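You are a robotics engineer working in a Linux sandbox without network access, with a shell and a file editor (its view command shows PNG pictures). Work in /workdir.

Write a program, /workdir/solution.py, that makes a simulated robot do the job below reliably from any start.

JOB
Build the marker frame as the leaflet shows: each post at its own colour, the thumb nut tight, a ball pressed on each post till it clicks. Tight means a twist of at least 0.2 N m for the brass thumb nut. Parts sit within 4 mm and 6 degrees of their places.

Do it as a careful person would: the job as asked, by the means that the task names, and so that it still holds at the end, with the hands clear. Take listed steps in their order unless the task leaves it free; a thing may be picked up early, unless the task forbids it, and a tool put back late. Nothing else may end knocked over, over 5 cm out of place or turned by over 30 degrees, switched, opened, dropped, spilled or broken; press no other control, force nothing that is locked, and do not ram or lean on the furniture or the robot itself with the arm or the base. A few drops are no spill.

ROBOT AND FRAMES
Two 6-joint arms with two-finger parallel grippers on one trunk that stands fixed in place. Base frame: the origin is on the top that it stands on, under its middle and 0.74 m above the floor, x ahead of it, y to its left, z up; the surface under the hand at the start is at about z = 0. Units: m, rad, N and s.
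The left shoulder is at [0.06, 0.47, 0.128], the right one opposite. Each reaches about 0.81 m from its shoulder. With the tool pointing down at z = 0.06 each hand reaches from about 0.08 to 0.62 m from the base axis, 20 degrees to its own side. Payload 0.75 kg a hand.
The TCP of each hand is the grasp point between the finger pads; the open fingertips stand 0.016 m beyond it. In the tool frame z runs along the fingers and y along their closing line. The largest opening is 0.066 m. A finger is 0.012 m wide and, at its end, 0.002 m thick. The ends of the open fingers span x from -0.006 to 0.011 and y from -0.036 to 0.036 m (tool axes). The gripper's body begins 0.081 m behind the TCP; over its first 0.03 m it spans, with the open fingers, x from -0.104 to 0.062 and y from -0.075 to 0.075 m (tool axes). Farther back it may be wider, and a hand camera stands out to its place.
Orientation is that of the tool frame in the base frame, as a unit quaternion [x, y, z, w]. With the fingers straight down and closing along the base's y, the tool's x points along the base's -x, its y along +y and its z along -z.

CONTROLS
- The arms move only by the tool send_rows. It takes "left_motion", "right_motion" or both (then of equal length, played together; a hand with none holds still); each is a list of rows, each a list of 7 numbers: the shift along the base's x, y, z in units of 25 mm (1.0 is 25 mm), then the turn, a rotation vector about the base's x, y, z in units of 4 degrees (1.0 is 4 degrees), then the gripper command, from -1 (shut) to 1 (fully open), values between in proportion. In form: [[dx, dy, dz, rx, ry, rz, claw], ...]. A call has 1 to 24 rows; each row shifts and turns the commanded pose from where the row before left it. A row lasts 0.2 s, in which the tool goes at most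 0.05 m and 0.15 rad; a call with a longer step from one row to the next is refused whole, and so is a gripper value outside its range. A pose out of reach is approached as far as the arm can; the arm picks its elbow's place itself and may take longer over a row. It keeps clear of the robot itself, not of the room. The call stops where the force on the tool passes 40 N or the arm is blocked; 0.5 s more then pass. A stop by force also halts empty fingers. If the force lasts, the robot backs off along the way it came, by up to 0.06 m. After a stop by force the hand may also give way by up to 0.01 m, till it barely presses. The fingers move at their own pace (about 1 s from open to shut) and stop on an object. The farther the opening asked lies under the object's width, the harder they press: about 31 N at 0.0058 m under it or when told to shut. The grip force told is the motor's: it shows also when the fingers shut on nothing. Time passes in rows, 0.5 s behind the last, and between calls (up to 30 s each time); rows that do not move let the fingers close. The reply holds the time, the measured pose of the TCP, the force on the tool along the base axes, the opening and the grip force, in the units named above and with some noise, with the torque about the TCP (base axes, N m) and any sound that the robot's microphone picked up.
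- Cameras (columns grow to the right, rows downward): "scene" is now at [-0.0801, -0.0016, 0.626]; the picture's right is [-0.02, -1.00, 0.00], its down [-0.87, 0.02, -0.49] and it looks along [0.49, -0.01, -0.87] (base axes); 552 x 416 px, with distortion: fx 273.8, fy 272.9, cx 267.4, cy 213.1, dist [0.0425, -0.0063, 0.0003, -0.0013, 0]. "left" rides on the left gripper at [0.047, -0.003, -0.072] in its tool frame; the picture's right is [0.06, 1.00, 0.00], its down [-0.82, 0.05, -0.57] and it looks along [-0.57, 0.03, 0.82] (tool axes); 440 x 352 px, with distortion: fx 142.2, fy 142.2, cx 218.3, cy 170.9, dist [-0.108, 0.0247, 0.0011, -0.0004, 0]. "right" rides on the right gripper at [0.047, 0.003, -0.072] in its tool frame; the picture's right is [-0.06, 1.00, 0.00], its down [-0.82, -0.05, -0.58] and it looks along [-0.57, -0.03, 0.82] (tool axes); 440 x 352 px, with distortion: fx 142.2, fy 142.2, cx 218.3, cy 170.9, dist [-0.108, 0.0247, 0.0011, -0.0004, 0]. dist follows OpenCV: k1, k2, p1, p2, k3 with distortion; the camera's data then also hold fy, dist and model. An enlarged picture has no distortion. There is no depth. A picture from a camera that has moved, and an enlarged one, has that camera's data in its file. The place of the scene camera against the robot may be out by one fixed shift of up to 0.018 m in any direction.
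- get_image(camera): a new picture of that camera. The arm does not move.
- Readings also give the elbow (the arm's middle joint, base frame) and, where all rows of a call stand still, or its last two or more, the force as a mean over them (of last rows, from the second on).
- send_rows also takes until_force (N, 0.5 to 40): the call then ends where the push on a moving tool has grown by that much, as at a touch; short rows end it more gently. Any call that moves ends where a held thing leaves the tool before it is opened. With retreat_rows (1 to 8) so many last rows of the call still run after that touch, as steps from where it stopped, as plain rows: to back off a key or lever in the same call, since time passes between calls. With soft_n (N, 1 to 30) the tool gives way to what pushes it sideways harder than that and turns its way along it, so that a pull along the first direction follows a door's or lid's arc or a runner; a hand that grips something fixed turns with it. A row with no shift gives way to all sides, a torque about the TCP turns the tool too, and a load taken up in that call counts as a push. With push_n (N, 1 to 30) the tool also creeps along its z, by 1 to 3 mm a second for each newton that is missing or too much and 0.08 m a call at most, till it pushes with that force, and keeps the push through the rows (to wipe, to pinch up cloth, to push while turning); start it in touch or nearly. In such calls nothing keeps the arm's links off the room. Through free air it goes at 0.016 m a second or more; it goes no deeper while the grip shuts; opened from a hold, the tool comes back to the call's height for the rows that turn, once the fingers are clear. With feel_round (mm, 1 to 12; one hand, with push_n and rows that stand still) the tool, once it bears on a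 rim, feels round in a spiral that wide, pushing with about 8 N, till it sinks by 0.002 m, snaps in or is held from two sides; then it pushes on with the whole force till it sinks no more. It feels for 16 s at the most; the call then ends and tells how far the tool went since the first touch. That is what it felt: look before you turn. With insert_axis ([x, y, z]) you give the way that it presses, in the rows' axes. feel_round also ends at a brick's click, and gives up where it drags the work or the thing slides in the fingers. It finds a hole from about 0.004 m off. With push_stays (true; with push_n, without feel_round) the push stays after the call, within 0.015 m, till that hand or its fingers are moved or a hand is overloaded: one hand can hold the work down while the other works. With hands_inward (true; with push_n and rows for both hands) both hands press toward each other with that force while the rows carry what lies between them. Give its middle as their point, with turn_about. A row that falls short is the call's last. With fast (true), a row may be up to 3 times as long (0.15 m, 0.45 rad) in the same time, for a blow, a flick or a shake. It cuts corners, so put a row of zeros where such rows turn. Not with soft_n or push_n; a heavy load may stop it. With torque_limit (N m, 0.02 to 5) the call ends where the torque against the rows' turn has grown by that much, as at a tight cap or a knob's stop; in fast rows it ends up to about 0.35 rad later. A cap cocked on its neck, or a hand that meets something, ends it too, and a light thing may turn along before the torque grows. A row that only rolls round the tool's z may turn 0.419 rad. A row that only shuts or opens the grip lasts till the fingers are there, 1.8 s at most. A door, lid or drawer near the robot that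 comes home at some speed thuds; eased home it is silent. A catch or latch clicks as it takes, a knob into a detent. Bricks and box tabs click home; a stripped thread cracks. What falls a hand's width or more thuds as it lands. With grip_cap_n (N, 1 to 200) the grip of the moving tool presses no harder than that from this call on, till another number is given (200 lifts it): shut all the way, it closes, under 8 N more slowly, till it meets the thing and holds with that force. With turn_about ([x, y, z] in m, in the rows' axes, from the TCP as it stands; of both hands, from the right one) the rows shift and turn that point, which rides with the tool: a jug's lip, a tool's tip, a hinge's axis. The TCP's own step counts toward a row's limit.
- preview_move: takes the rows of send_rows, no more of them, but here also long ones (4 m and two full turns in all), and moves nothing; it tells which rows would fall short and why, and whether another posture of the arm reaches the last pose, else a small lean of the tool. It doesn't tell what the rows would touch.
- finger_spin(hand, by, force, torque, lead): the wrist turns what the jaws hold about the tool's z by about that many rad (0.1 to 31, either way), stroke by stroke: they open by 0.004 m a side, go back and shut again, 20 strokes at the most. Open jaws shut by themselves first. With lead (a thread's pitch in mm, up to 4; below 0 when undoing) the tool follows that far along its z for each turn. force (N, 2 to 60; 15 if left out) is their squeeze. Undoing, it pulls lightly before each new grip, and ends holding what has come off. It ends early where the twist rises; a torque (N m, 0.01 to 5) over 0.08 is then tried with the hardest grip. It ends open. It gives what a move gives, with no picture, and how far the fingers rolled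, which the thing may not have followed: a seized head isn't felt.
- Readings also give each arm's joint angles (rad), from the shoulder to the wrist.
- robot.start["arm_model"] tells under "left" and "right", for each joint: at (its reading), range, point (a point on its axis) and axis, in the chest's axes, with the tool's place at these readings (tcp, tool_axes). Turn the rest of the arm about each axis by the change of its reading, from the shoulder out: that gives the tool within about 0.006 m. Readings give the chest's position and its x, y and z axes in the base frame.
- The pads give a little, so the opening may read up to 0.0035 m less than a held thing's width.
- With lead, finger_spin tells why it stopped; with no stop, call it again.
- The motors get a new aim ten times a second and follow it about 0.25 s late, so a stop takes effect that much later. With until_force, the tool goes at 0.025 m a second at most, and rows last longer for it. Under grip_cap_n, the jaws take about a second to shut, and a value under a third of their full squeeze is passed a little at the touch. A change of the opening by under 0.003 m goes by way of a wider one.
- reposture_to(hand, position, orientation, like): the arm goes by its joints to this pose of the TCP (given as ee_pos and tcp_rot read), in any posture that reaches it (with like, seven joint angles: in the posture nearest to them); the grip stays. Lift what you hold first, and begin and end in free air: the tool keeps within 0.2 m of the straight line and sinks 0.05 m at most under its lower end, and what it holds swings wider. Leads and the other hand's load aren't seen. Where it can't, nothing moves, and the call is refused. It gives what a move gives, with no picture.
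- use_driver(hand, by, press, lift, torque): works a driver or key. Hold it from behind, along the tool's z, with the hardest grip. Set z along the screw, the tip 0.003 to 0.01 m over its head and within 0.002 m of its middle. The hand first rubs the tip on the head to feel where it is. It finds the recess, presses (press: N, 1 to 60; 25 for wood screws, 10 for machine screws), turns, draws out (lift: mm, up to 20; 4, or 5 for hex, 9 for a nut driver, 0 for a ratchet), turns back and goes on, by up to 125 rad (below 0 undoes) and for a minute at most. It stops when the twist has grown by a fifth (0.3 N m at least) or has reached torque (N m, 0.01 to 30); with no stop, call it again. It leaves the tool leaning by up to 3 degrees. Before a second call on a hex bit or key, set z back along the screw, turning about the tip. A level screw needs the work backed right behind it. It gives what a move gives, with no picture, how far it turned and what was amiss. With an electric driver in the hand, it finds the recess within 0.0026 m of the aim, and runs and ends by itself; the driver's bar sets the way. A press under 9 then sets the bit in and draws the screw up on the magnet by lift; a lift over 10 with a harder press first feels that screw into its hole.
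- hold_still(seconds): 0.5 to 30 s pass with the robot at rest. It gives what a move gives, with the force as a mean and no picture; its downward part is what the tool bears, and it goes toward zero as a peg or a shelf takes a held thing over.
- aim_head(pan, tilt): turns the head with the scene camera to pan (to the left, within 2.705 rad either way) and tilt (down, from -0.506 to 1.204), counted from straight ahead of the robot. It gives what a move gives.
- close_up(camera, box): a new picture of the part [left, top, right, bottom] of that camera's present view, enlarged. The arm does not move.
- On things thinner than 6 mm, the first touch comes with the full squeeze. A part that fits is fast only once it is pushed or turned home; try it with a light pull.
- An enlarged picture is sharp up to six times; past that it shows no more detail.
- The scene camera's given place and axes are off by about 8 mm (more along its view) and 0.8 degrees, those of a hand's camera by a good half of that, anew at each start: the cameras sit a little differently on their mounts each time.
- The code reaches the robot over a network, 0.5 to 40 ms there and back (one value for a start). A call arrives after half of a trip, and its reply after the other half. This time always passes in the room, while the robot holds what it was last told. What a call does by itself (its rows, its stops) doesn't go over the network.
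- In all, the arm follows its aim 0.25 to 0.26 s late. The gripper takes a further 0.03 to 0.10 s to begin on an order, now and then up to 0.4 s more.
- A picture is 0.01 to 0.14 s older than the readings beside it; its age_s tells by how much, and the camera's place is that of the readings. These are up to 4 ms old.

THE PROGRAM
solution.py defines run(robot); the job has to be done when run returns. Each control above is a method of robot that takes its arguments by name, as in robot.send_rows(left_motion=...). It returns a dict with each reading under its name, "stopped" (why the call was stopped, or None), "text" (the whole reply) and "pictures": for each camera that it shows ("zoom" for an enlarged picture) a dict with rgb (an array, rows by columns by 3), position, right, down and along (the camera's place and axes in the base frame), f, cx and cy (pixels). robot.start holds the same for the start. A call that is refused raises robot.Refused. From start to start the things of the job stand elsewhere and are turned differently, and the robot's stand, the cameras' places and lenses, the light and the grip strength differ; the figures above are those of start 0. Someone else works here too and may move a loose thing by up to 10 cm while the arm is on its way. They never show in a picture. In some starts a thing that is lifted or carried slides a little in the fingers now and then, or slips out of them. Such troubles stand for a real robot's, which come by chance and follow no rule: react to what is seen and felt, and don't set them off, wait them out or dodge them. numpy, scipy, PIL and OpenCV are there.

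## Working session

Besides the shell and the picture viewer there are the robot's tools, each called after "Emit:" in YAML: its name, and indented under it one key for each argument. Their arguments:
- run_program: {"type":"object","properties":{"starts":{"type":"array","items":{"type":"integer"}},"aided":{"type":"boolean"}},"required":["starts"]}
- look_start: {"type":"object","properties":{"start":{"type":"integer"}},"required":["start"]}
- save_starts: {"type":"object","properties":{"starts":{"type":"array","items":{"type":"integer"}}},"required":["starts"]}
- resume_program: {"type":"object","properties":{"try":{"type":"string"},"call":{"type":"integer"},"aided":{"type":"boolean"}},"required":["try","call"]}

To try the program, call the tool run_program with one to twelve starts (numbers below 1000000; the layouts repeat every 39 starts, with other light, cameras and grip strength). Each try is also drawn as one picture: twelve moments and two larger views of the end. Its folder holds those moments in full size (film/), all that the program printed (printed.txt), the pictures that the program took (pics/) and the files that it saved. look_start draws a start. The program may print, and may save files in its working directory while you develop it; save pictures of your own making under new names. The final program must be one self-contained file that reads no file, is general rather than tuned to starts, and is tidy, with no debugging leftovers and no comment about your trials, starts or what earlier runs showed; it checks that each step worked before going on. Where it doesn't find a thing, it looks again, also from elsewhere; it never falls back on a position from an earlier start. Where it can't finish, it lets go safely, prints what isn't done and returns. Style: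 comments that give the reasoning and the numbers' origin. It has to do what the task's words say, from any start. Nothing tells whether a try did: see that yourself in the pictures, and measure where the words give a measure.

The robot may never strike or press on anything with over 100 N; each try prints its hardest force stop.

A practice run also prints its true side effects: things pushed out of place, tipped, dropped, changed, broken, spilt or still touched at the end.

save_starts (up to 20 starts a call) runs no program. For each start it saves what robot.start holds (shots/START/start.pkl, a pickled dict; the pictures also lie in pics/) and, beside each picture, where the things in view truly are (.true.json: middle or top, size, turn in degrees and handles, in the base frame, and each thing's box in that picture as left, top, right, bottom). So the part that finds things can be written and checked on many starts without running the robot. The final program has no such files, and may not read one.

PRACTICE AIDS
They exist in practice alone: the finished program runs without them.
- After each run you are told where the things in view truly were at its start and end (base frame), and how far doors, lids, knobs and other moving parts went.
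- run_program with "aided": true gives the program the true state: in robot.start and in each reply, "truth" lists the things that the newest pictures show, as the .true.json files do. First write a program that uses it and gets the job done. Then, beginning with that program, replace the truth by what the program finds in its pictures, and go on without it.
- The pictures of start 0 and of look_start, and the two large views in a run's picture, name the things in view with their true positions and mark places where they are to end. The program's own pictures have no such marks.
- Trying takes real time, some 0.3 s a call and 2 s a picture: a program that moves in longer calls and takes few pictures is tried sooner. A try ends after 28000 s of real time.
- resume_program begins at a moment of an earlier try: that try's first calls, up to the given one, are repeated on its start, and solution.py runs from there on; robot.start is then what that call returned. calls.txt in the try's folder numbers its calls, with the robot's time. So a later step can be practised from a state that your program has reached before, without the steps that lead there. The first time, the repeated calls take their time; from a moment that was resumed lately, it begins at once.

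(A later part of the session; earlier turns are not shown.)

```bash
cd /workdir && cat src/a_geometry.py src/b_models.py
```

```text
import collections
import copy
import functools
import itertools

import cv2
import numpy as np
from scipy.optimize import least_squares
from scipy.spatial.transform import Rotation

MM = 0.001
DEG = np.pi / 180
EX, EY, EZ = np.eye(3)
CUBE = np.array(list(itertools.product((-1, 1), repeat=3)))


# ---------------------------------------------------------------- rigid poses

def rot(vector):
    return cv2.Rodrigues(np.asarray(vector, float))[0]


def rotvec(matrix):
    return Rotation.from_matrix(matrix[:3, :3]).as_rotvec()


def pose(place=(0, 0, 0), turn=None):
    out = np.eye(4)
    out[:3, 3] = place
    if turn is not None:
        out[:3, :3] = turn
    return out


def inv(frame):
    return pose(-frame[:3, 3] @ frame[:3, :3], frame[:3, :3].T)


def apply(frame, points):
    return np.asarray(points) @ frame[:3, :3].T + frame[:3, 3]


def norm(vectors):
    return np.sqrt(np.sum(np.square(vectors), axis=-1))


def unit(vectors):
    return vectors / np.maximum(norm(vectors), 1e-12)[..., None]


def shifted(frame, by):
    return pose(frame[:3, 3] + by, frame[:3, :3])


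def nudged(frame, step):
    """The frame shifted by step[:3] and turned about its own origin by step[3:]."""
    return pose(frame[:3, 3] + step[:3], rot(step[3:]) @ frame[:3, :3])


def gap(frame, goal):
    """The step with which nudged() takes frame to goal."""
    return np.r_[goal[:3, 3] - frame[:3, 3], rotvec(goal[:3, :3] @ frame[:3, :3].T)]


def turned(frame, vector, about):
    turn = rot(vector)
    return pose(about - turn @ about, turn) @ frame


def swing(start, end):
    """The rotation vector of the shortest turn from one direction to another."""
    axis = np.cross(start, end)
    if norm(axis) < 1e-9:
        return np.zeros(3) if start @ end > 0 else np.pi * unit(np.cross(start, [0.6, 0.8, 0]))
    return unit(axis) * np.arctan2(norm(axis), start @ end)


def standing(place, axis=EZ):
    return pose(place, rot(swing(EZ, axis)))


def tilt(frame):
    return np.arccos(np.clip(frame[2, 2], -1, 1))


def flat(frame):
    """The frame laid on the table."""
    return pose(frame[:3, 3] * [1, 1, 0], rot(swing(frame[:3, 2], EZ)) @ frame[:3, :3])


def heading(angle):
    return np.array([np.cos(angle), np.sin(angle), 0.0])


def pointing_down(place, yaw, lean=0.0):
    """A tool pose with the fingers down; a positive lean lowers the camera's side."""
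    return pose(place, rot(EZ * yaw) @ np.diag([-1.0, 1.0, -1.0]) @ rot(-EY * lean))


# --------------------------------------------------------------------- solids
# Things are modelled as a few solids each. A solid has corners that span it, and
# tells where rays hit it (what hides what, and how high it is) and its edges as
# seen from an eye: points, tangents and the direction that leads off it.

def circle(centre, radius, step, across=(EX, EY)):
    count = int(np.clip(2 * np.pi * radius / step, 8, 90))
    angle = np.arange(count)[:, None] * 2 * np.pi / count
    out = np.cos(angle) * across[0] + np.sin(angle) * across[1]
    along = np.cos(angle) * across[1] - np.sin(angle) * across[0]
    return np.hstack([centre + radius * out, along, out])


def line(start, end, out, step):
    count = int(np.clip(norm(end - start) / step, 1, 30))
    share = (np.arange(count)[:, None] + 0.5) / count
    rest = np.tile(np.r_[unit(end - start), out], (count, 1))
    return np.hstack([start + share * (end - start), rest])


class Cylinder:
    """Upright in its thing's frame, sizes in mm. `traced` names the edges to fit."""

    def __init__(self, colour, radius, low, high, at=(0, 0), traced="outline", bore=0.0):
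        self.colour, self.traced = colour, traced
        self.radius, self.bore, self.half = radius * MM, bore * MM, (high - low) / 2 * MM
        self.centre = np.array([*at, (low + high) / 2]) * MM
        rim = circle(self.centre, self.radius, 0.39 * self.radius)[:, :3]
        self.corners = np.vstack([rim + self.half * EZ, rim - self.half * EZ])

    def hit(self, eye, rays):
        eye = eye - self.centre
        a = np.maximum(rays[:, 0] ** 2 + rays[:, 1] ** 2, 1e-12)
        b = rays[:, :2] @ eye[:2]
        square = b * b - a * (eye[:2] @ eye[:2] - self.radius ** 2)
        root = np.sqrt(np.maximum(square, 0))
        caps = (np.array([[-self.half], [self.half]]) - eye[2]) / (rays[:, 2] + 1e-12)
        near = np.maximum((-b - root) / a, caps.min(0))
        far = np.minimum((-b + root) / a, caps.max(0))
        return np.where((square > 0) & (near <= far) & (far > 0), near, np.inf)

    def edges(self, eye, step):
        eye = eye - self.centre
        for sign in (1, -1):
            middle = self.centre + sign * self.half * EZ
            facing = sign * eye[2] > self.half
            if facing and self.bore:
                yield "hole", circle(middle, self.bore, step)
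            rim = circle(middle, self.radius, step)
            # A rim is outline where just one of the cap and the wall faces the eye.
            wall = rim[:, 6:8] @ eye[:2] > self.radius
            shown = {"outline": wall != facing, "wall": wall, "cap": np.full(len(rim), facing)}
            yield self.colour, rim[shown[self.traced]]
        away = norm(eye[:2])
        if self.traced != "cap" and away > self.radius * 1.05:
            for sign in (1, -1):
                out = heading(np.arctan2(eye[1], eye[0]) + sign * np.arccos(self.radius / away))
                middle, half = self.centre + out * self.radius, self.half * EZ
                yield self.colour, line(middle - half, middle + half, out, step * norm(eye) / away)


class Sphere:
    def __init__(self, colour, radius):
        self.colour, self.traced = colour, "outline"
        self.radius, self.centre = radius * MM, np.zeros(3)
        self.corners = self.radius * unit(np.array(list(itertools.product(range(-2, 3), repeat=3))))

    def hit(self, eye, rays):
        b = rays @ eye
        square = b * b - (eye @ eye - self.radius ** 2)
        return np.where((square > 0) & (b < 0), -b - np.sqrt(np.abs(square)), np.inf)

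    def edges(self, eye, step):
        share = min((self.radius / norm(eye)) ** 2, 0.99)
        first = unit(np.cross(eye, [0.6, 0.8, 0.01]))
        across = first, np.cross(unit(eye), first)
        yield self.colour, circle(eye * share, self.radius * np.sqrt(1 - share), step, across)


class Prism:
    """The convex solid between two polygons with matching corners, in mm."""

    def __init__(self, colour, base, cap, traced="outline"):
        self.colour, self.traced = colour, traced
        self.corners = np.array([*base, *cap], float) * MM
        self.centre = self.corners.mean(0)
        n = len(base)
        faces = [list(range(n, 2 * n)), list(range(n))]
        faces += [[i, (i + 1) % n, n + (i + 1) % n, n + i] for i in range(n)]
        middles = np.array([self.corners[face].mean(0) for face in faces])
        normals = np.array([np.linalg.svd(self.corners[face] - middle)[2][2]
                            for face, middle in zip(faces, middles)])
        self.normals = normals * np.sign(np.sum(normals * (middles - self.centre), 1))[:, None]
        self.offsets = np.sum(self.normals * middles, 1)
        self.seams = [(i, j, *sorted(set(faces[i]) & set(faces[j])))
                      for i, j in itertools.combinations(range(n + 2), 2)
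                      if len(set(faces[i]) & set(faces[j])) == 2]

    def hit(self, eye, rays):
        slope = rays @ self.normals.T + 1e-12
        reach = (self.offsets - self.normals @ eye) / slope
        near = np.where(slope < 0, reach, -np.inf).max(1)
        far = np.where(slope > 0, reach, np.inf).min(1)
        return np.where((near <= far) & (far > 0), near, np.inf)

    def edges(self, eye, step):
        facing = self.normals @ eye > self.offsets
        for i, j, a, b in self.seams:
            if (i == 0 and facing[0]) if self.traced == "cap" else facing[i] != facing[j]:
                seen, other = (i, j) if facing[i] else (j, i)
                out = unit(np.cross(self.corners[b] - self.corners[a], self.normals[seen]))
                out *= np.sign(out @ self.normals[other])
                yield self.colour, line(self.corners[a], self.corners[b], out, step)


def slab(colour, outline, low, high, traced="outline"):
    return Prism(colour, [(*p, low) for p in outline], [(*p, high) for p in outline], traced)


def box(colour, x, y, z, traced="outline"):
    return slab(colour, [(x[0], y[0]), (x[1], y[0]), (x[1], y[1]), (x[0], y[1])], *z, traced)


def carried(frame, edge):
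    """An edge's points and its two directions, taken out of a frame."""
    return (edge.reshape(-1, 3, 3) @ frame[:3, :3].T).reshape(-1, 9) + np.r_[frame[:3, 3], [0] * 6]


class Placed:
    """A solid with a pose of its own in its thing's frame, as a part has on the plate."""

    def __init__(self, solid, frame):
        self.solid, self.frame, self.back = solid, frame, inv(frame)
        self.colour, self.traced = solid.colour, solid.traced
        self.centre, self.corners = apply(frame, solid.centre), apply(frame, solid.corners)

    def hit(self, eye, rays):
        return self.solid.hit(apply(self.back, eye), rays @ self.frame[:3, :3])

    def edges(self, eye, step):
        for colour, edge in self.solid.edges(apply(self.back, eye), step):
            yield colour, carried(self.frame, edge)


class Thing:
    def __init__(self, kind, solids, frame):
        self.kind, self.solids, self.frame = kind, solids, frame

    @property
    def place(self):
        return self.frame[:3, 3]

    @property
    def axis(self):
        return self.frame[:3, 2]

    def at(self, frame):
        return Thing(self.kind, self.solids, frame)

    def toward(self, frame):
        """The part at another pose. All but the bar are round, and keep their spin."""
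        if self.kind != "bar":
            frame = pose(frame[:3, 3], rot(swing(self.axis, frame[:3, 2])) @ self.frame[:3, :3])
        return self.at(frame)

    @property
    def corners(self):
        return apply(self.frame, np.vstack([solid.corners for solid in self.solids]))

    @property
    def top(self):
        return self.corners[:, 2].max()

    def resting(self, spot):
        """The thing as it is turned, with its main solid over a spot and its underside at it."""
        middle = apply(self.frame, self.solids[0].centre)
        return self.at(shifted(self.frame, spot - np.r_[middle[:2], self.corners[:, 2].min()]))

    def bounds(self, margin=0):
        """The corners of its bounding box, grown by `margin` mm."""
        corners = np.vstack([solid.corners for solid in self.solids])
        corners = np.where(CUBE < 0, corners.min(0), corners.max(0))
        return apply(self.frame, corners + CUBE * margin * MM)

    def hit(self, eye, rays):
        eye, rays = apply(inv(self.frame), eye), rays @ self.frame[:3, :3]
        return np.min([solid.hit(eye, rays) for solid in self.solids], axis=0)


# ------------------------------------------------------------------ the parts
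# Sizes in mm, measured by fitting these same models to close-ups. Each part's
# z is up in the finished frame. The plate's x points away from its arrow.

PLATE_TOP, SOCKET_DEPTH, HEAD_TOP, BAR_THICKNESS, STUD_TOP = 14, 18, 84, 12, 109
PLATE_SOCKETS = [("red", (-75, 48)), ("blue", (0, 48)), ("yellow", (75, -48)),
                 ("blue", (-75, -48)), (None, (75, 48)), (None, (0, -48))]
BAR_SOCKETS = [("yellow", (-58.2, 0)), ("red", (95.8, 0))]
RING_AT = (62, 0)
THREAD = 6  # the nut slides down the stud's tip to this height over the bar; the pitch is 1 mm
POST_LENGTHS = {"yellow": 45, "blue": 65, "red": 85}  # up to the shoulder under the pin
PIN_LENGTH, BALL_RADIUS, STEM_END = 7, 12.5, 17.5

SOLIDS = {
    "plate": [
        box("dark", (-95, 95), (-68, 68), (3.9, 13)),  # on feet; its edges are rounded
        *(Cylinder("light", 10.37, 13, PLATE_TOP + SOCKET_DEPTH, at, "cap")
          for _, at in PLATE_SOCKETS),
        *(Cylinder(paint, 17.5, 13, 14.35, at, "cap") for paint, at in PLATE_SOCKETS if paint),
        slab("light", [(-82.65, 0), (-39.8, -20.35), (-39.8, 20.35)], 13, 14.6, "cap"),
        Cylinder("light", 15.5, 13, 18.7, RING_AT, "cap"),
        box("light", (-10, 10), (-10, 10), (13, 78), None),
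        box("light", (-21.75, 35.9), (-11.9, 11.9), (77, HEAD_TOP - 0.25), "cap"),
        box("light", (-5, 5), (-5, 5), (HEAD_TOP, HEAD_TOP + 10), None),
        Cylinder("light", 3, HEAD_TOP, STUD_TOP, traced=None)],
    "bar": [
        box("dark", (-71, 108.4), (-11.9, 11.9), (0, BAR_THICKNESS)),
        box("hole", (-5.75, 5.75), (-5.75, 5.75), (6, BAR_THICKNESS + 0.05), "cap"),
        *(Cylinder(paint, 10.3, BAR_THICKNESS, BAR_THICKNESS + SOCKET_DEPTH, at)
          for paint, at in BAR_SOCKETS)],
    "level": [Cylinder("green", 11.9, 0.5, 17.5), Cylinder("light", 3, 17, 18.1, traced="cap")],
    "nut": [Cylinder("brass", 13, 4, 14, bore=3.4), Cylinder("shiny", 7.9, 0, 4, traced="wall", bore=3.4)],
    "ball": [Sphere("grey", BALL_RADIUS), Cylinder("black", 7, -STEM_END, -10.4)],
    **{paint: [Cylinder(paint, 5, 0, length),
               Cylinder("shiny", 2.5, length, length + PIN_LENGTH)]
       for paint, length in POST_LENGTHS.items()},
}


def part(kind, frame):
    return Thing(kind, SOLIDS[kind], frame)


def fingers(opening):
    """Both fingers in the tool's frame: a tapering tip on a thick shank."""
    solids, half = [], opening / 2 / MM
    for side in (1, -1):
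        def section(x, y, z):
            return [(x[i], side * (half + y[j]), z) for i, j in ((0, 0), (1, 0), (1, 1), (0, 1))]
        waist = section((-13.35, 14.46), (3.17, 16.46), -16)
        solids += [Prism("dark", section((-1.72, 8.32), (-0.08, 1.5), 16), waist),
                   Prism("dark", waist, section((-26, 26), (3.17, 22), -50), None)]
    return Thing("fingers", solids, pose())


def robot_body(shoulders):
    """The head's mast, which leans back, and the arms' bases."""
    square = np.array([(26, 26, 80), (-26, 26, 80), (-26, -26, 80), (26, -26, 80)])
    mast = [Cylinder("light", 52, 0, 30), box("dark", (-36, 36), (-36, 36), (30, 80)),
            Prism("dark", square, square + (-90, 0, 320))]
    base = [Cylinder("dark", 112, 0, 20), Cylinder("dark", 65, 20, 150)]
    return [Thing("mast", mast, pose()),
            *(Thing("base", base, pose(shoulder * [1, 1, 0])) for shoulder in shoulders)]


# The tilts, in degrees, at which a loose part can rest. A ball stays put at any
# tilt from where its stem touches the table.
RESTS = {"level": (0, 90, 180), "nut": (0, 90, 180), "ball": (0, 72, 100, 125, 150, 180),
         "bar": (0,), **{paint: (0, 90) for paint in POST_LENGTHS}}
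RACK_TOP, RACK_HOLES, TRAY_TOP = 18, 14, 10

# A part's width across the jaws and the spots in its frame at which it may be
# pinched (mm), and the hand's lean that gives the camera the best sight of it.
Grip = collections.namedtuple("Grip", "width spots lean")
GRIPS = {"level": Grip(24, [(0, 0, 14), (0, 0, 9)], 10),
         "ball": Grip(25, [(0, 0, 0)], 20),
         "nut": Grip(26, [(0, 0, 9), (0, 0, 6)], 0),
         "bar": Grip(24, [(x, 0, 8) for x in (19, 44, -6, 66, -28)], 5),  # it balances at 19
         **{paint: Grip(10, [(0, 0, 32)], 10) for paint in POST_LENGTHS}}

Step = collections.namedtuple("Step", "name kind seat depth")


def leaflet():
    """The steps in the leaflet's order: the part, its seat on the plate, and how deep it goes in."""
    def step(name, kind, at, height, depth):
        return Step(name, kind, np.array([*at, height]) * MM, depth * MM)

    def posts_and_balls(where, sockets, floor):
        names = [f"{paint} post at ({x:.0f}, {y:.0f}) mm on the {where}" for paint, (x, y) in sockets]
        for name, (paint, at) in zip(names, sockets):
            yield step(name, paint, at, floor, SOCKET_DEPTH)
        for name, (paint, at) in zip(names, sockets):
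            yield step("ball on the " + name, "ball", at,
                       floor + POST_LENGTHS[paint] + STEM_END, PIN_LENGTH)

    bar_top = HEAD_TOP + BAR_THICKNESS
    return [step("bubble level", "level", RING_AT, PLATE_TOP, 4.7),
            *posts_and_balls("plate", PLATE_SOCKETS[:4], PLATE_TOP),
            step("cross bar", "bar", (0, 0), HEAD_TOP, STUD_TOP - HEAD_TOP),
            step("thumb nut", "nut", (0, 0), bar_top, STUD_TOP - bar_top),
            *posts_and_balls("bar", BAR_SOCKETS[::-1], bar_top)]
```

```bash
cd /workdir && cat src/d_arm.py src/e_planning.py
```

```text
# ------------------------------------------------------------------- the arms

WIDE = 66 * MM
ROW_UNITS = np.array([25 * MM] * 3 + [4 * DEG] * 3)
CRANK = np.arctan2(0.06, 0.3)  # the elbow lies 0.06 m ahead of the 0.3 m upper arm's line
# Friction gives each joint a dead band. These are its half widths, measured by
# stepping to and fro, in rad; the shoulder's is per metre of reach.
DEAD_BAND = np.array([1.6, 23, 3.8, 1.4, 1.7, 1.6]) * 1e-3


class Setback(Exception):
    """A step did not go as planned, and the table has to be looked at anew."""


def close_up(robot, camera, view, points, gains):
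    """An enlarged picture that frames the points, as the camera's plain view has them."""
    pixels = np.clip(view.project(points), 0, view.size)
    low, high = pixels.min(0), pixels.max(0)
    size = view.size * np.clip(np.max((high - low) / view.size), 1 / 6, 1)
    corner = np.clip((low + high - size) / 2, 0, view.size - size)
    box = [int(round(edge)) for edge in (*corner, *(corner + size))]
    return View(robot.close_up(camera=camera, box=box)["pictures"]["zoom"], gains)


class Arm:
    """One arm. Poses are true ones: the read joints plus their calibrated offsets."""

    def __init__(self, robot, side):
        self.robot, self.side = robot, side
        model, chest = robot.start["arm_model"][side], np.array(robot.start["chest position"])
        chain = np.array([*model["point"][1::2], model["tcp"]]) + chest
        self.shoulder = chain[0]
        self.upper, self.fore, self.hand = norm(np.diff(chain, axis=0))
        self.limits = np.delete(model["range"], 2, axis=0)
        tool = pose(chain[-1], Rotation.from_matrix(np.transpose(model["tool_axes"])).as_matrix())
        self.joints = self.aim = self.inverse(tool)  # as read, and as ordered
        self.offsets = np.zeros(6)
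        self.camera = View(robot.start["pictures"][side])
        self.mount = self.told_mount = inv(tool) @ self.camera.frame
        self.gains = 1.0
        self.jaws = self.width = robot.start[side + "_gripper_width"]  # as ordered, and as read
        self.held = None  # a thing in the tool's frame
        self.heard, self.upthrust = "", 0.0

    def forward(self, joints):
        waist = rot(EZ * joints[0])
        upper = waist @ rot(EY * (joints[1] + CRANK))
        fore = waist @ rot(EY * (joints[1] + joints[2]))
        turn = fore @ rot(EZ * joints[3]) @ rot(EY * joints[4]) @ rot(EZ * joints[5])
        links = self.upper * upper + self.fore * fore + self.hand * turn
        return pose(self.shoulder + links[:, 2], turn)

    def inverse(self, tool):
        """Joint angles with the elbow up; out of reach, the arm comes out straight."""
        wrist = tool[:3, 3] - self.hand * tool[:3, 2] - self.shoulder
        bend = np.arccos(np.clip((wrist @ wrist - self.upper ** 2 - self.fore ** 2)
                                 / (2 * self.upper * self.fore), -1, 1))
        upper = np.arctan2(norm(wrist[:2]), wrist[2]) - np.arctan2(
            self.fore * np.sin(bend), self.upper + self.fore * np.cos(bend))
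        waist = np.arctan2(wrist[1], wrist[0])
        rest = (rot(EZ * waist) @ rot(EY * (upper + bend))).T @ tool[:3, :3]
        return np.array([waist, upper - CRANK, bend + CRANK, np.arctan2(rest[1, 2], rest[0, 2]),
                         tilt(rest), np.arctan2(rest[2, 1], -rest[2, 0])])

    @property
    def tool(self):
        return self.forward(self.joints + self.offsets)

    @property
    def load(self):
        return self.held.at(self.tool @ self.held.frame)

    def band(self, joints):
        reach = norm((self.forward(joints)[:3, 3] - self.shoulder)[:2])
        return DEAD_BAND * [1, min(reach, 0.55), 1, 1, 1, 1]

    def read(self, reply):
        turn = Rotation.from_quat(reply[self.side + "_tcp_rot"]).as_matrix()
        self.joints = self.inverse(pose(reply[self.side + "_ee_pos"], turn))
        if reply["stopped"]:
            self.aim = self.joints
        self.width = reply[self.side + "_gripper_width"]
        self.upthrust = reply[self.side + "_ft_force"][2]
        self.heard += "".join(row for row in reply["text"].splitlines() if row.startswith("heard"))
        if self.held and self.width < 0.5 * GRIPS[self.held.kind].width * MM:
            kind, self.held = self.held.kind, None
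            raise Setback(f"the fingers have lost the {kind}")
        return reply

    def rebase(self, share=1.0, scatter=0.0):
        """Puts a miss that friction does not explain down to sag, so the next move makes it up."""
        lead, band = self.aim - self.joints, self.band(self.joints) + scatter
        self.aim = self.aim - share * (lead - np.clip(lead, -band, band))

    def send(self, steps, **options):
        """Sends steps of the tool, a row each. Returns why they were stopped, if they were."""
        rows = [[*map(float, step / ROW_UNITS), float(2 * self.jaws / WIDE - 1)] for step in steps]
        for first in range(0, len(rows), 24):
            motion = {self.side + "_motion": rows[first:first + 24]}
            if stopped := self.read(self.robot.send_rows(**motion, **options))["stopped"]:
                return stopped
        return None

    def follow(self, path):
        """Plays joint angles, a row each, leading every joint by its dead band."""
        last, lead, tools = self.joints, np.zeros(6), [self.forward(self.aim)]
        for joints in path - self.offsets:
            lead = np.clip(lead + (joints - last) / 1e-3, -1, 1)
            last, self.aim = joints, joints + lead * self.band(joints)
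            tools.append(self.forward(self.aim))
        stopped = self.send([gap(a, b) for a, b in zip(tools, tools[1:])])
        if stopped:
            raise Setback(f"the {self.side} arm was stopped: {stopped}")

    def line(self, start, goal, pace):
        """Joint angles along a straight line, `pace` mm or 5 degrees apart."""
        step = gap(start, goal)
        count = int(max(norm(step[:3]) / (pace * MM), norm(step[3:]) / (5 * DEG))) + 1
        return np.array([self.inverse(nudged(start, step * (i + 1) / count)) for i in range(count)])

    def glide(self, goal, pace=12):
        self.follow(self.line(self.tool, goal, pace))

    def home_in(self, goal, within, pace=8):
        """Goes straight to a pose in free air, and corrects till it is `within` so many mm.

        Every move lands about 0.5 mm off at random, so only part of a miss is made up.
        Friction alone reads as up to 7 N; at twice that the hand bears on something.
        """
        for _ in range(6):
            self.glide(goal, pace)
            if self.upthrust > 14:
                break
            self.rebase(0.6)
            if norm(gap(self.tool, goal)[:3] * [1, 1, 0.5]) < within * MM:
                break

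    def press(self, force, rows=8, **options):
        self.send([np.zeros(6)] * rows, push_n=force, insert_axis=[0, 0, -1], **options)
        self.rebase()

    def roll(self, to, pace=0.4, **options):
        """Turns the last joint alone to an angle, `pace` rad a row at most."""
        angle = to - self.joints[5]
        count = int(abs(angle) / pace) + 1
        step = np.r_[0, 0, 0, self.forward(self.aim)[:3, 2] * angle / count]
        self.aim = self.aim + np.r_[np.zeros(5), angle]
        return self.send([step] * count, **options)

    def grip(self, opening):
        self.jaws = min(opening, WIDE)
        self.send([np.zeros(6)])

    def look(self, *sights):
        """A picture for each set of points, enlarged to frame them."""
        self.read(self.robot.hold_still(seconds=0.5))  # the joints creep just after a move
        self.rebase(scatter=2e-3)
        self.camera.frame = self.tool @ self.mount
        views = [close_up(self.robot, self.side, self.camera, points, self.gains) for points in sights]
        for view in views:
            view.frame, view.riders = self.camera.frame, [fingers(self.width).at(inv(self.mount))]
        return views


# ------------------------------------------------------------------- planning

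def cloud(x, y, z, step):
    """Points that fill a box given in mm."""
    ticks = [np.linspace(a, b, int(np.ceil(abs(b - a) / step)) + 1) for a, b in (x, y, z)]
    return np.array(list(itertools.product(*ticks))) * MM


def filled(thing, margin):
    """Points that fill a thing's bounding box, grown by `margin` mm."""
    corners = thing.at(pose()).bounds(margin) / MM
    return apply(thing.frame, cloud(*zip(corners[0], corners[-1]), 15))


@functools.cache
def hand_cloud(opening):
    """Points on the hand in the tool's frame. The body's spans are those of its data sheet."""
    half, points = opening / 2 / MM, []
    for z in np.arange(16, -81, -6):
        front, back, thick = (np.interp(z, (-50, -16, 16), sizes)
                              for sizes in ((26, 14.5, 8.3), (-26, -13.4, -1.7), (22, 16.5, 2)))
        points += [cloud((back, front), (side * half, side * (half + thick)), (z, z), 9)
                   for side in (1, -1)]
    return np.vstack([*points,
                      cloud((32, 62), (-15, 15), (-68, -81), 10),  # camera
                      cloud((-35, 35), (-75, 75), (-81, -111), 12),  # rail
                      cloud((-104, 62), (-30, 30), (-81, -111), 12),  # bracket
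                      cloud((-45, 45), (-45, 45), (-111, -240), 30)])  # motor and wrist


class Relief:
    """The height of whatever stands on the table, as a map of 2 mm cells.

    The hand always comes and goes vertically, so a pose that clears the map
    can also be approached and left.
    """
    CELL, CORNER, SHAPE = 2 * MM, np.array([-0.2, -0.9]), (450, 900)

    def __init__(self, things, clutter):
        heights = clutter.copy()
        for thing in things:
            cells = np.array(self.cells(thing.bounds(2)))
            window = tuple(slice(low, high + 1) for low, high in zip(cells.min(1), cells.max(1)))
            ground = self.ground(window)
            eye = np.array([*thing.place[:2], 100.0])  # so far up that the rays are vertical
            tops = eye[2] - thing.hit(eye, unit(ground.reshape(-1, 3) - eye))
            heights[window] = np.maximum(heights[window], tops.reshape(ground.shape[:2]))
        self.bare, self.tight, self.roomy = heights, grown(heights, 1), grown(heights, 6)

    @classmethod
    def ground(cls, window=np.s_[:450, :900]):
        flat = np.moveaxis(np.mgrid[window], 0, -1) * cls.CELL + cls.CORNER
        return np.dstack([flat, np.zeros(flat.shape[:2])])

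    @classmethod
    def cells(cls, points):
        cells = np.rint((points[..., :2] - cls.CORNER) / cls.CELL).astype(int)
        return tuple(np.moveaxis(np.clip(cells, 0, np.array(cls.SHAPE) - 1), -1, 0))

    def clearance(self, points):
        """The least height of the points over the map, and over all within 12 mm of them."""
        cells = self.cells(points)
        return (points[:, 2] - self.tight[cells]).min(), (points[:, 2] - self.roomy[cells]).min()

    def crowding(self, points):
        """A cost for the hand's points being near things; infinite if they touch any."""
        cells = self.cells(points)
        if np.any(points[:, 2] < self.tight[cells]):
            return np.inf
        return 0.3 * np.sqrt(np.sum(points[:, 2] < self.roomy[cells] + 10 * MM))


def grown(image, cells):
    return cv2.dilate(image, cv2.getStructuringElement(cv2.MORPH_ELLIPSE, (2 * cells + 1,) * 2))


def strain(arm, tool):
    """A cost for a pose near the arm's limits or its singular postures; infinite beyond them."""
    joints = arm.inverse(tool) - arm.offsets
    low = np.maximum(arm.limits[:, 0] + 0.1, [-2.2, -1.2, 0.45, -1.9, 0.35, -3])
    high = np.minimum(arm.limits[:, 1] - 0.1, [2.2, 1.2, 2.8, 1.9, 3, 3])
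    room = np.minimum(joints - low, high - joints)
    if room.min() < 0:
        return np.inf
    return np.sum(ramp(room, 0.4, 0) ** 2) * 2 + 0.5 * joints[3] ** 2 + 0.03 * joints[5] ** 2


def sweep(arm, start, end):
    """Joint angles between two postures, at most 30 mm and 0.1 rad of the tool apart."""
    tools = [arm.forward(joints) for joints in np.linspace(start, end, 9)]
    steps = np.array([gap(a, b) for a, b in zip(tools, tools[1:])])
    count = int(8 * max(norm(steps[:, :3]).max() / (30 * MM), norm(steps[:, 3:]).max() / 0.1)) + 1
    return np.linspace(start, end, count + 1)[1:]


def raised(arm, tool, height):
    """The pose lifted to a height, and drawn toward the shoulder if that is out of reach."""
    tool = shifted(tool, EZ * max(height - tool[2, 3], 0))
    wrist = tool[:3, 3] - arm.hand * tool[:3, 2] - arm.shoulder
    most = np.sqrt(max((0.983 * (arm.upper + arm.fore)) ** 2 - wrist[2] ** 2, 0.01))
    return shifted(tool, -unit(wrist * [1, 1, 0]) * max(norm(wrist[:2]) - most, 0))


def tucked(arm, waist):
    """The posture with the hand 0.25 m out and 0.25 m up, above everything on the table."""
    return arm.inverse(pointing_down(arm.shoulder * [1, 1, 0] + 0.25 * (heading(waist) + EZ), waist))


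def travel(arm, goal, relief):
    """Up, across and down to a pose, no higher than it takes to pass 20 mm over everything."""
    points = hand_cloud(max(arm.jaws, arm.width))
    if arm.held:
        points = np.vstack([points, filled(arm.held, 5)])
    start = arm.tool
    for height in np.arange(max(start[2, 3], goal[2, 3]), 0.26, 15 * MM).tolist() + [None]:
        first, last = (raised(arm, end, height or 0.22) for end in (start, goal))
        stops = [arm.inverse(first), arm.inverse(last)]
        # A wide swing at full reach would pass over what stands beside the job.
        if height is None or stops[0][0] * stops[1][0] < 0:
            stops[1:1] = [tucked(arm, stop[0]) for stop in stops]
        across = np.vstack([sweep(arm, a, b) for a, b in zip(stops, stops[1:])])
        fine = np.vstack([np.linspace(a, b, 4) for a, b in zip([stops[0], *across], across)])
        if min(relief.clearance(apply(arm.forward(joints), points))[1] for joints in fine) > 20 * MM:
            break
    arm.follow(np.vstack([arm.line(start, first, 20), across, arm.line(last, goal, 20)]))
    arm.rebase()
    if norm(gap(arm.tool, goal)[:3]) > 4 * MM:
        arm.home_in(goal, 3)


def park(arm, relief):
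    """Clears the job and the head's view: an empty hand swings out to its own side as well."""
    goal = arm.forward(tucked(arm, arm.joints[0] if arm.held else np.sign(arm.shoulder[1]) * 1.1))
    if norm(gap(arm.tool, goal)[:3]) > 30 * MM:
        travel(arm, goal, relief)


Move = collections.namedtuple("Move", "cost arm thing held rest", defaults=[None] * 4)
NO_MOVE = Move(np.inf)
YAWS = np.arange(-180, 180, 15) * DEG
LEANS = np.array([-45, -38, -25, -12, 0, 12, 22, 32, 42, 50]) * DEG
JAW_ROOM = 14 * MM  # by so much the jaws are wider than a thing while they come and go
PAD = np.array([2.5, 0, 10.5]) * MM  # the spot between the pads that a thing is pinched at
REGRASP = 5  # the cost of setting a thing down and taking it up again


def cheapest(ways, default=None):
    return min(ways, key=lambda way: way[0], default=default)


def grasps(arm, thing, relief, failed):
    """The cheapest Move for each distinct way of holding a thing.

    Tool poses near `failed` ones cost more, so that a retry differs.
    """
    grip, found = GRIPS[thing.kind], {}
    hand = hand_cloud(grip.width * MM + JAW_ROOM)
    for (rank, spot), yaw, lean in itertools.product(enumerate(grip.spots), YAWS, LEANS):
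        turn = pointing_down(thing.place, yaw, lean)[:3, :3]
        if thing.kind == "bar":
            closing = thing.frame[:3, 1] * np.sign(turn[:, 1] @ thing.frame[:3, 1])
        else:
            closing = unit(turn[:, 1] - (turn[:, 1] @ thing.axis) * thing.axis)
        if closing @ turn[:, 1] < np.cos(14 * DEG):
            continue
        turn = rot(swing(turn[:, 1], closing)) @ turn
        pad = PAD * EZ if thing.kind == "nut" and not lean else PAD  # on the wrist's axis
        tool = pose(apply(thing.frame, np.multiply(spot, MM)) - turn @ pad, turn)
        cost = strain(arm, tool) + strain(arm, shifted(tool, 30 * MM * EZ))
        if cost < np.inf:
            # A thin or low thing is pinched a little above its spot, to spare the table.
            rise = np.clip(1.5 * MM - relief.clearance(apply(tool, hand))[0], 0, 4 * MM)
            tool = shifted(tool, rise * EZ)
            cost += relief.crowding(apply(tool, hand)) + 2 * rank + 0.5 * rise / MM + lean ** 2
            for miss in (gap(tool, other) for other in failed):
                cost += (norm(miss[:3]) < 20 * MM) * (1 + 2 * (norm(miss[3:]) < 40 * DEG))
            held = thing.at(inv(tool) @ thing.frame)
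            way = rank, lean, held.frame[0, 0 if thing.kind == "bar" else 2] > -0.01
            found[way] = cheapest([found.get(way, NO_MOVE), Move(cost, arm, thing, held)])
    return sorted((move for move in found.values() if move.arm), key=lambda move: move.cost)


def centred(held):
    """A thing in the tool's frame, as the shut jaws leave it: midway and square between them."""
    spot = apply(held.frame, np.multiply(GRIPS[held.kind].spots[0], MM))
    if held.kind == "bar":
        turn = swing(held.frame[:3, 1], EY * np.sign(held.frame[1, 1]))
    else:
        turn = swing(held.axis, unit(held.axis * [1, 0, 1])) * (held.kind != "ball")
    return held.at(shifted(turned(held.frame, turn, spot), -EY * spot[1]))


def placement(arm, held, goal, relief, on_table=False):
    """The cheapest (cost, pose) for a held thing, among the spins that its goal allows."""
    hand, best = hand_cloud(GRIPS[held.kind].width * MM + JAW_ROOM), (np.inf, goal)
    for spin in YAWS if on_table or held.kind != "bar" else [0]:
        frame = turned(goal, spin * EZ, apply(goal, held.solids[0].centre))
        tool = frame @ inv(held.frame)
        cost = strain(arm, tool) + strain(arm, shifted(tool, 30 * MM * EZ))
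        if cost < best[0] and not (on_table and relief.roomy[relief.cells(filled(held.at(frame), 0))].any()):
            best = cheapest([best, (cost + relief.crowding(apply(tool, hand)), frame)])
    return best


def awkwardness(held):
    """A cost for seating a part that is held so; infinite where it cannot be done."""
    lean = np.arctan2(-held.axis[0], -held.axis[2])
    # The nut has to turn about the wrist's axis, and the camera has to see a ball's stem.
    if held.kind == "nut" and abs(lean) > 5 * DEG or held.kind == "ball" and lean < 0:
        return np.inf
    return 4 * (lean - GRIPS[held.kind].lean * DEG) ** 2


def setting_down(move, angle, spot, relief):
    """The Move continued to where the thing rests on the table, at a tilt in degrees."""
    thing = move.held.at(pointing_down(spot, 0) @ move.held.frame)
    # A squat part rocks into place by itself, which spares the hand a steep lean.
    slack = {("nut", 0): 22, ("nut", 90): 6, ("level", 0): 22, ("level", 90): 15}.get((thing.kind, angle), 0)
    lean = tilt(thing.frame) / DEG - angle
    angle = (angle + np.sign(lean) * np.clip(abs(lean) - 28, 0, slack)) * DEG
    axis = np.cos(angle) * EZ + np.sin(angle) * unit(thing.axis * [1, 1, 0])
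    thing = thing.at(turned(thing.frame, swing(thing.axis, axis), spot)).resting(spot)
    cost, rest = placement(move.arm, move.held, thing.frame, relief, on_table=True)
    return move._replace(cost=move.cost + cost, rest=rest)


def settled(thing):
    """A thing that is let go on the table, as it comes to rest."""
    angle = min(RESTS[thing.kind], key=lambda angle: abs(angle * DEG - tilt(thing.frame))) * DEG
    axis = np.cos(angle) * EZ + np.sin(angle) * unit(thing.axis * [1, 1, 0])
    spot = apply(thing.frame, thing.solids[0].centre) * [1, 1, 0]
    return thing.at(turned(thing.frame, swing(thing.axis, axis), spot)).resting(spot)


def steady_tilts(kind):
    """The tilts at which a part can be left on the table; a post would topple if stood up."""
    return RESTS[kind][kind in POST_LENGTHS:3]


class Planner:
    """Finds the first Move on a part's way to its seat.

    Where no arm can take it there at once, it is set down on the way: within
    the other arm's reach, or turned by the quarter turn that a wrist can lean.
    """

    def __init__(self, arms, relief, failed):
        self.arms, self.relief, self.failed = arms, relief, failed

    def spots(self):
        """Well spaced free places on the table, roomy ones that both arms reach first."""
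        ground, spots = Relief.ground(), []
        room = cv2.distanceTransform(np.uint8(self.relief.bare <= 0), cv2.DIST_L2, 5) * Relief.CELL
        far = np.max([norm((ground - arm.shoulder)[..., :2]) for arm in self.arms], axis=0)
        rank = np.where((room > 28 * MM) & (ground[..., 0] > 0.06), far - 4 * np.minimum(room, 0.05), np.inf)
        while len(spots) < 14 and rank.min() < np.inf:
            spots.append(ground[np.unravel_index(rank.argmin(), rank.shape)])
            rank[norm(ground - spots[-1]) < 0.07] = np.inf
        return spots

    def route(self, thing, seat, stops, bound=np.inf, first=True):
        """The cheapest way with at most so many stops, if it costs under `bound`."""
        moves = [move for arm in self.arms for move in grasps(arm, thing, self.relief, self.failed)]
        best = Move(bound)
        for move in moves:
            if (cost := move.cost + awkwardness(move.held)) < best.cost:
                cost += placement(move.arm, move.held, seat, self.relief)[0]
                best = cheapest([best, move._replace(cost=cost)])
        if not stops:
            return best
        # A stop leaves the thing more upright; only the first may just get it out of a tight place.
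        now, tilts = tilt(thing.frame) / DEG, steady_tilts(thing.kind)
        for angle in [tilts[0], *(angle for angle in tilts[1:] if angle < now + (15 if first else -15))]:
            ways = (cheapest((setting_down(move, angle, spot, self.relief) for move in moves
                              if move.cost + REGRASP < best.cost), NO_MOVE) for spot in self.spots)
            for way in itertools.islice((way for way in ways if way.cost < np.inf), 10 if stops == 1 else 4):
                if (cost := way.cost + REGRASP) + 1 < best.cost:
                    onward = self.route(settled(thing.at(way.rest)), seat, stops - 1, best.cost - cost - 1, False)
                    if onward.arm:
                        best = way._replace(cost=cost + onward.cost)
        return best
```

```bash
cd /workdir && cat src/c_vision.py src/f_calibration.py
```

```text
# ------------------------------------------------------------------- pictures

def ramp(value, zero, one):
    return np.clip((value - zero) / (one - zero), 0, 1)


# Hue, its tolerance (degrees), and the saturations over which a pixel goes from
# "not this paint" to "this paint". Bare wood shares the hue of yellow and
# brass but stays under a saturation of 0.42.
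PAINTS = {"red": (0, 22, 0.25, 0.5), "blue": (222, 25, 0.2, 0.45), "yellow": (47, 18, 0.42, 0.62),
          "brass": (41, 20, 0.42, 0.62), "green": (100, 28, 0.3, 0.5)}


def likeness(colour, rgb, tinge=0.0):
    """From 0 to 1: how much white-balanced pixels look like the named surface.

    Paint seen at a grazing angle mirrors its surroundings and keeps only a
    tinge of its hue; `tinge` is the weight with which that counts as well.
    """
    shape = rgb.shape[:-1]
    hsv = cv2.cvtColor(np.float32(rgb).reshape(-1, 1, 3), cv2.COLOR_RGB2HSV)
    hue, saturation, value = (hsv[:, 0, i].reshape(shape) for i in range(3))
    saturation = saturation * value / (value + 6)  # near black, grain alone gives colour
    if colour in PAINTS:
        middle, tolerance, low, high = PAINTS[colour]
        off = np.abs((hue - middle + 180) % 360 - 180)
        glare = 0.4 * tinge * (colour == "green") * ramp(saturation, 0.04, 0.1)  # on the level's glass
        return (ramp(off, tolerance, 0.6 * tolerance) * (ramp(saturation, low, high) + glare)
                + tinge * saturation * np.cos(off * DEG))
    if colour == "grey":
        # Grey picks up a bluish cast in the shade, while the mat is only faintly green.
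        weight = np.interp(hue, (50, 100, 160, 210, 290, 340), (1, 1.7, 1.7, 0.5, 0.5, 1))
        return ramp(saturation * weight, 0.24, 0.05) * ramp(value, 40, 75)
    lightness = ramp(np.log(value + 10), np.log(15), np.log(265))
    return lightness if colour == "light" else 1 - lightness


class View:
    """A picture, its lens, and the pose of its camera (x right, y down, z along)."""

    def __init__(self, picture, gains=1.0):
        self.rgb = cv2.GaussianBlur(np.float32(picture["rgb"] * gains), (0, 0), 0.7)
        self.size = np.array(self.rgb.shape[1::-1])
        self.focal = np.array([picture["f"], picture.get("fy", picture["f"])])
        self.middle = np.array([picture["cx"], picture["cy"]]) - 0.5  # told from the corner
        self.lens = np.array(picture.get("dist", np.zeros(5)), float)
        axes = np.array([picture["right"], picture["down"], picture["along"]]).T
        self.frame = pose(picture["position"], Rotation.from_matrix(axes).as_matrix())
        self.riders = []  # what moves with the camera and blocks its sight, in its frame

    @property
    def eye(self):
        return self.frame[:3, 3]

    def project(self, points):
        local = (points - self.eye) @ self.frame[:3, :3]
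        plane = np.clip(local[..., :2] / np.maximum(local[..., 2:], 1e-4), -4, 4)
        if self.lens.any():
            k1, k2, p1, p2, k3 = self.lens
            x, y = plane[..., 0], plane[..., 1]
            r2 = x * x + y * y
            radial = 1 + r2 * (k1 + r2 * (k2 + r2 * k3))
            plane = np.stack([x * radial + 2 * p1 * x * y + p2 * (r2 + 2 * x * x),
                             y * radial + 2 * p2 * x * y + p1 * (r2 + 2 * y * y)], -1)
        return plane * self.focal + self.middle

    def rays(self, pixels):
        plane = (np.asarray(pixels, float) - self.middle) / self.focal
        plane = cv2.undistortPoints(plane.reshape(-1, 1, 2), np.eye(3), self.lens).reshape(plane.shape)
        return unit(np.concatenate([plane, np.ones_like(plane[..., :1])], -1)) @ self.frame[:3, :3].T

    def at_height(self, pixels, height):
        rays = self.rays(pixels)
        return self.eye + rays * ((height - self.eye[2]) / np.minimum(rays[..., 2:], -1e-3))

    def pixel_size(self, point):
        return max((point - self.eye) @ self.frame[:3, 2], 0.03) / self.focal[0]

    def inside(self, pixels, margin=0):
        return np.all((pixels >= margin) & (pixels <= self.size - 1 - margin), axis=-1)

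    def sample(self, pixels):
        pixels = np.float32(pixels)
        grid = pixels.reshape(-1, pixels.shape[-2], 2)
        rgb = cv2.remap(self.rgb, grid, None, cv2.INTER_LINEAR, borderMode=cv2.BORDER_REPLICATE)
        return rgb.reshape(*pixels.shape[:-1], 3)

    def unhidden(self, points, things):
        rays, reach = unit(points - self.eye), norm(points - self.eye)
        clear = np.ones(len(points), bool)
        for thing in [*things, *(rider.at(self.frame @ rider.frame) for rider in self.riders)]:
            clear &= thing.hit(self.eye, rays) > reach - 0.8 * MM
        return clear


# ------------------------------------------------------ fitting models to edges

class Outline:
    """The edges of a thing that a view should show, sampled every few pixels."""

    def __init__(self, view, thing, others=(), spacing=4):
        self.view = view
        rows, colours = [np.zeros((0, 9))], []
        eye = apply(inv(thing.frame), view.eye)
        for solid in thing.solids:
            step = spacing * view.pixel_size(apply(thing.frame, solid.centre))
            for colour, edge in solid.edges(eye, step) if solid.traced else ():
                rows.append(carried(thing.frame, edge))
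                colours += [colour] * len(edge)
        points, along, out = np.hsplit(np.vstack(rows), 3)
        pixels = view.project(points)
        normals = unit(view.project(points + 1e-4 * along) - pixels)[:, ::-1] * [1, -1]
        normals *= np.sign(np.sum(normals * (view.project(points + 1e-4 * out) - pixels), 1))[:, None]
        keep = view.inside(pixels, 3) & view.unhidden(points + 1e-4 * out, [thing, *others])
        self.points, self.pixels, self.normals = points[keep], pixels[keep], normals[keep]
        self.colours = np.array(colours, str)[keep]

    def search(self, reach):
        """Rates every pixel up to `reach` along each normal as that point's edge."""
        side = 3  # pixels from an edge at which its two sides are judged
        self.steps = np.arange(-reach, reach + 1)
        steps = np.arange(-reach - side, reach + side + 1)
        strip = self.pixels[:, None] + steps[:, None] * self.normals[:, None]
        across = (self.normals[:, ::-1] * [1.2, -1.2])[:, None]
        rgb = sum(self.view.sample(strip + k * across) for k in (-1, 0, 1)) / 3
        slope = norm(rgb[:, 2:] - rgb[:, :-2])
        before, here, after = (slope[:, side - 1 + k:][:, :len(self.steps)] for k in (-1, 0, 1))
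        self.offsets = self.steps + np.clip(
            0.5 * (after - before) / np.maximum(2 * here - before - after, 1e-3), -0.5, 0.5)
        self.rating = (here >= before) * (here >= after) * ramp(here, 2.5, 6) * here / (here + 12)
        self.rating *= np.maximum(self.contrast(rgb[:, :-2 * side], rgb[:, 2 * side:]), 0)
        # Black before something dark shows no edge, which says nothing either way.
        self.telling = (self.colours != "black") | (rgb[:, [reach, reach + 2 * side]].max((1, 2)) > 60)

    def contrast(self, inner, outer):
        """From -1 to 1: how much more the inner side has the colour of each point's solid."""
        fall = np.zeros(inner.shape[:2])
        for colour in set(self.colours):
            mine = self.colours == colour
            on, off = inner[mine], outer[mine]
            if colour == "shiny":  # bare metal may be lighter or darker than what is behind it
                fall[mine] = 8 * norm(on - off) / (norm(on + off) + 20) - 0.25
            else:
                fall[mine] = likeness(colour, on, 1) - likeness(colour, off, 1)
                fall[mine] /= 0.4 if colour in PAINTS else 0.15
                fall[mine] -= colour == "black"  # which takes more than a shadow's darkness
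        return np.clip(fall - 0.05, -1, 1)

    def match(self, moved, spread):
        """For points shifted by `moved` pixels: the nearest good edges and their ratings."""
        rating = self.rating * np.exp(-0.5 * ((self.offsets - moved[:, None]) / spread) ** 2)
        best = np.arange(len(moved)), rating.argmax(1)
        return self.offsets[best], rating[best]

    def slopes(self, about):
        """Pixels along the normals for each shift, and each turn about a point."""
        arms = self.points - about
        moves = [np.broadcast_to(e, arms.shape) for e in np.eye(3)]
        moves += [np.cross(e, arms) for e in np.eye(3)]
        pixels = self.view.project(self.points + 1e-6 * np.array(moves))
        return np.sum((pixels - self.pixels) * self.normals, -1).T / 1e-6


class Fit:
    """Moves a guess till its edges lie on those in the views.

    `doubt` holds the standard deviations of the guess: three of shift, then
    three of turn. The result is the `thing`, the `count` of edge points that
    found their edge, their share of all (`support`), and a `merit` that also
    charges for the rest, so that different guesses can be compared.
    """

    def __init__(self, views, guess, doubt, others=()):
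        state = np.zeros(6)  # in units of the doubt
        self.thing = guess
        for attempt in range(5):
            self.support, self.count, self.merit = 0.0, 0, -np.inf
            outlines = [Outline(view, self.thing, others) for view in views]
            outlines = [outline for outline in outlines if len(outline.points)]
            if sum(len(outline.points) for outline in outlines) < 8:
                return
            slopes = np.vstack([outline.slopes(self.thing.place) for outline in outlines]) * doubt
            spread = np.clip(np.percentile(norm(slopes), 80), 2, 22) if attempt == 0 else 2.0
            for outline in outlines:
                outline.search(int(2.5 * spread) + 2)
            edges = outlines[0]
            edges.rating = np.vstack([outline.rating for outline in outlines])
            edges.offsets = np.vstack([outline.offsets for outline in outlines])
            # A wide search finds far edges, but can be lured off the right ones nearby.
            step, weights, misses = max(
                (self.settle(edges, slopes, state, spread / part) for part in (1, 2, 4, 8)
                 if spread / part >= 2), key=lambda result: result[1].sum() - 0.2 * norm(result[0]) ** 2)
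            state = state + step
            self.thing = guess.at(nudged(guess.frame, doubt * state))
            found = (weights > 0.08) & (np.abs(misses) < 1.2)
            self.count = found.sum()
            missed = np.sum(~found & np.hstack([outline.telling for outline in outlines]))
            self.support, self.merit = self.count / max(self.count + missed, 8), self.count - 0.7 * missed
            if attempt and np.abs(slopes @ step).max() < 1.0:
                break

    @staticmethod
    def settle(edges, slopes, state, spread):
        """Weighted least squares, looking for edges in an ever narrower band."""
        step = np.zeros(6)
        for width in np.geomspace(1.5 * spread, 1.0, 6 + int(spread)):
            offsets, weights = edges.match(slopes @ step, width)
            weighted = slopes.T * weights / width ** 2
            step = np.linalg.solve(weighted @ slopes + np.eye(6), weighted @ offsets - state)
        return step, weights, offsets - slopes @ step


def doubts(across, along, lean, spin):
    """Standard deviations for Fit from mm across and along z and degrees of lean and spin."""
    return np.array([across * MM, across * MM, along * MM, lean * DEG, lean * DEG, spin * DEG])


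def lattice(reach, step, axes=(EX, EY)):
    """Shifts of up to `reach` mm in steps of `step` mm."""
    ticks = np.arange(-(reach // step), reach // step + 1) * step * MM
    return np.array(list(itertools.product(ticks, repeat=len(axes)))) @ np.array(axes)


def seek(view, thing, reach, step, others=(), axes=(EX, EY)):
    """A coarse search over a lattice of shifts: the best merit, and the thing put there.

    Each outline point adds its contrast less 0.4, so that of two shapes the
    one wins that explains more edges, and one that claims edges in vain loses.
    """
    outline, shifts = Outline(view, thing, others, spacing=6), lattice(reach, step, axes)
    if len(outline.points) < 5:
        return -np.inf, thing
    pixels = view.project(outline.points[:, None] + shifts)
    side = outline.normals[:, None] * max(2.0, 0.8 * step * MM / view.pixel_size(thing.place))
    contrast = outline.contrast(view.sample(pixels - side), view.sample(pixels + side))
    merits = np.sum(contrast - 0.4, axis=0) - 10 * norm(shifts)
    return merits.max(), thing.at(shifted(thing.frame, shifts[merits.argmax()]))


def locate(views, guesses, reach, step, doubt, others=(), axes=(EX, EY), favour=0.0):
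    """The best fit that comes of some guesses, each up to `reach` mm off.

    The first guess is the likeliest: another must beat it by the share `favour` of its points.
    """
    first, *rest = (seek(views[0], guess, reach, step, others, axes) for guess in guesses)
    ranked = [first, *sorted(rest, key=lambda found: -found[0])[:4]]
    fits = [Fit(views, guess, doubt, others) for _, guess in ranked]
    return max(fits, key=lambda fit: fit.merit + favour * fit.count * (fit is fits[0]))


# ---------------------------------------------------------------- calibration

def finger_shot(arm):
    arm.camera.frame = arm.told_mount
    view = close_up(arm.robot, arm.side, arm.camera, CUBE * [25, 52, 20] * MM, 1.0)
    view.frame = arm.told_mount
    return view


def find_mount(arm, shots):
    """Where the camera sits on the hand, from how it sees the fingertips.

    In the mean of shots from several poses the fingers stand out from any background.
    """
    view, hand = copy.copy(shots[0]), fingers(arm.width)
    view.rgb = np.mean([shot.rgb for shot in shots], axis=0)
    for reach, step in ((18, 2), (3, 0.75)):
        _, hand = seek(view, hand, reach, step, axes=view.frame[:3, :3].T)
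    fit = Fit([view], hand, doubts(1.5, 1.5, 0.4, 0.4))
    if fit.support < 0.7:
        raise Setback(f"the {arm.side} camera does not make out its fingers")
    return inv(fit.thing.frame) @ arm.told_mount


def viewpoints(arm, target):
    """Four different postures from which the hand points at a target, 0.2 m or more up."""
    way = (target - arm.shoulder) * [1, 1, 0]
    ahead, far = unit(way), min(norm(way) - 0.06, 0.52)
    for reach, aside, height, spin in ((far - 0.04, 0, 0.19, 0),
                                       (far, 0.09, 0.2, 50), (far, -0.09, 0.2, -50),
                                       (np.clip(far - 0.2, 0.22, 0.4), 0, 0.26, 0)):
        place = arm.shoulder * [1, 1, 0] + reach * ahead + aside * np.cross(EZ, ahead) + height * EZ
        tool = pointing_down(place, np.arctan2(way[1], way[0]) - spin * DEG)
        yield turned(tool, 0.85 * swing(-EZ, unit(target - place)), place)


def calibrate(sightings, mounts, plate):
    """Finds the joint offsets, camera mounts and plate pose that explain all sightings.

    A sighting is (arm, read joints, the plate's pose in the camera's frame). The
    plate lies flat on the table, which ties down the heights and the tilts.
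    Returns the plate's pose, and by how much each sighting still misses it.
    """
    arms = list(mounts)
    # How far each unknown may be off: the plate's x, y and heading as the head
    # saw it, then per arm six joints and the mount as the fingertips gave it.
    scale = np.r_[12 * MM, 12 * MM, DEG, np.tile(np.r_[[2 * DEG] * 6, doubts(0.3, 0.3, 0.4, 0.4)], len(arms))]

    def misfit(state):
        shift, spin, rest = np.split(state * scale, [2, 3])
        frame = nudged(plate, np.r_[shift, 0, 0, 0, spin])
        for arm, (offsets, mount) in zip(arms, rest.reshape(-1, 2, 6)):
            arm.offsets, arm.mount = offsets, nudged(pose(), mount) @ mounts[arm]
        misses = np.array([gap(frame, arm.forward(joints + arm.offsets) @ arm.mount @ seen)
                           for arm, joints, seen in sightings])
        return np.r_[state, np.ravel(misses / doubts(0.5, 0.5, 0.2, 0.15))], frame, norm(misses[:, :3])

    state = least_squares(lambda state: misfit(state)[0], np.zeros(len(scale)), loss="soft_l1", f_scale=3).x
    return misfit(state)[1:]
```

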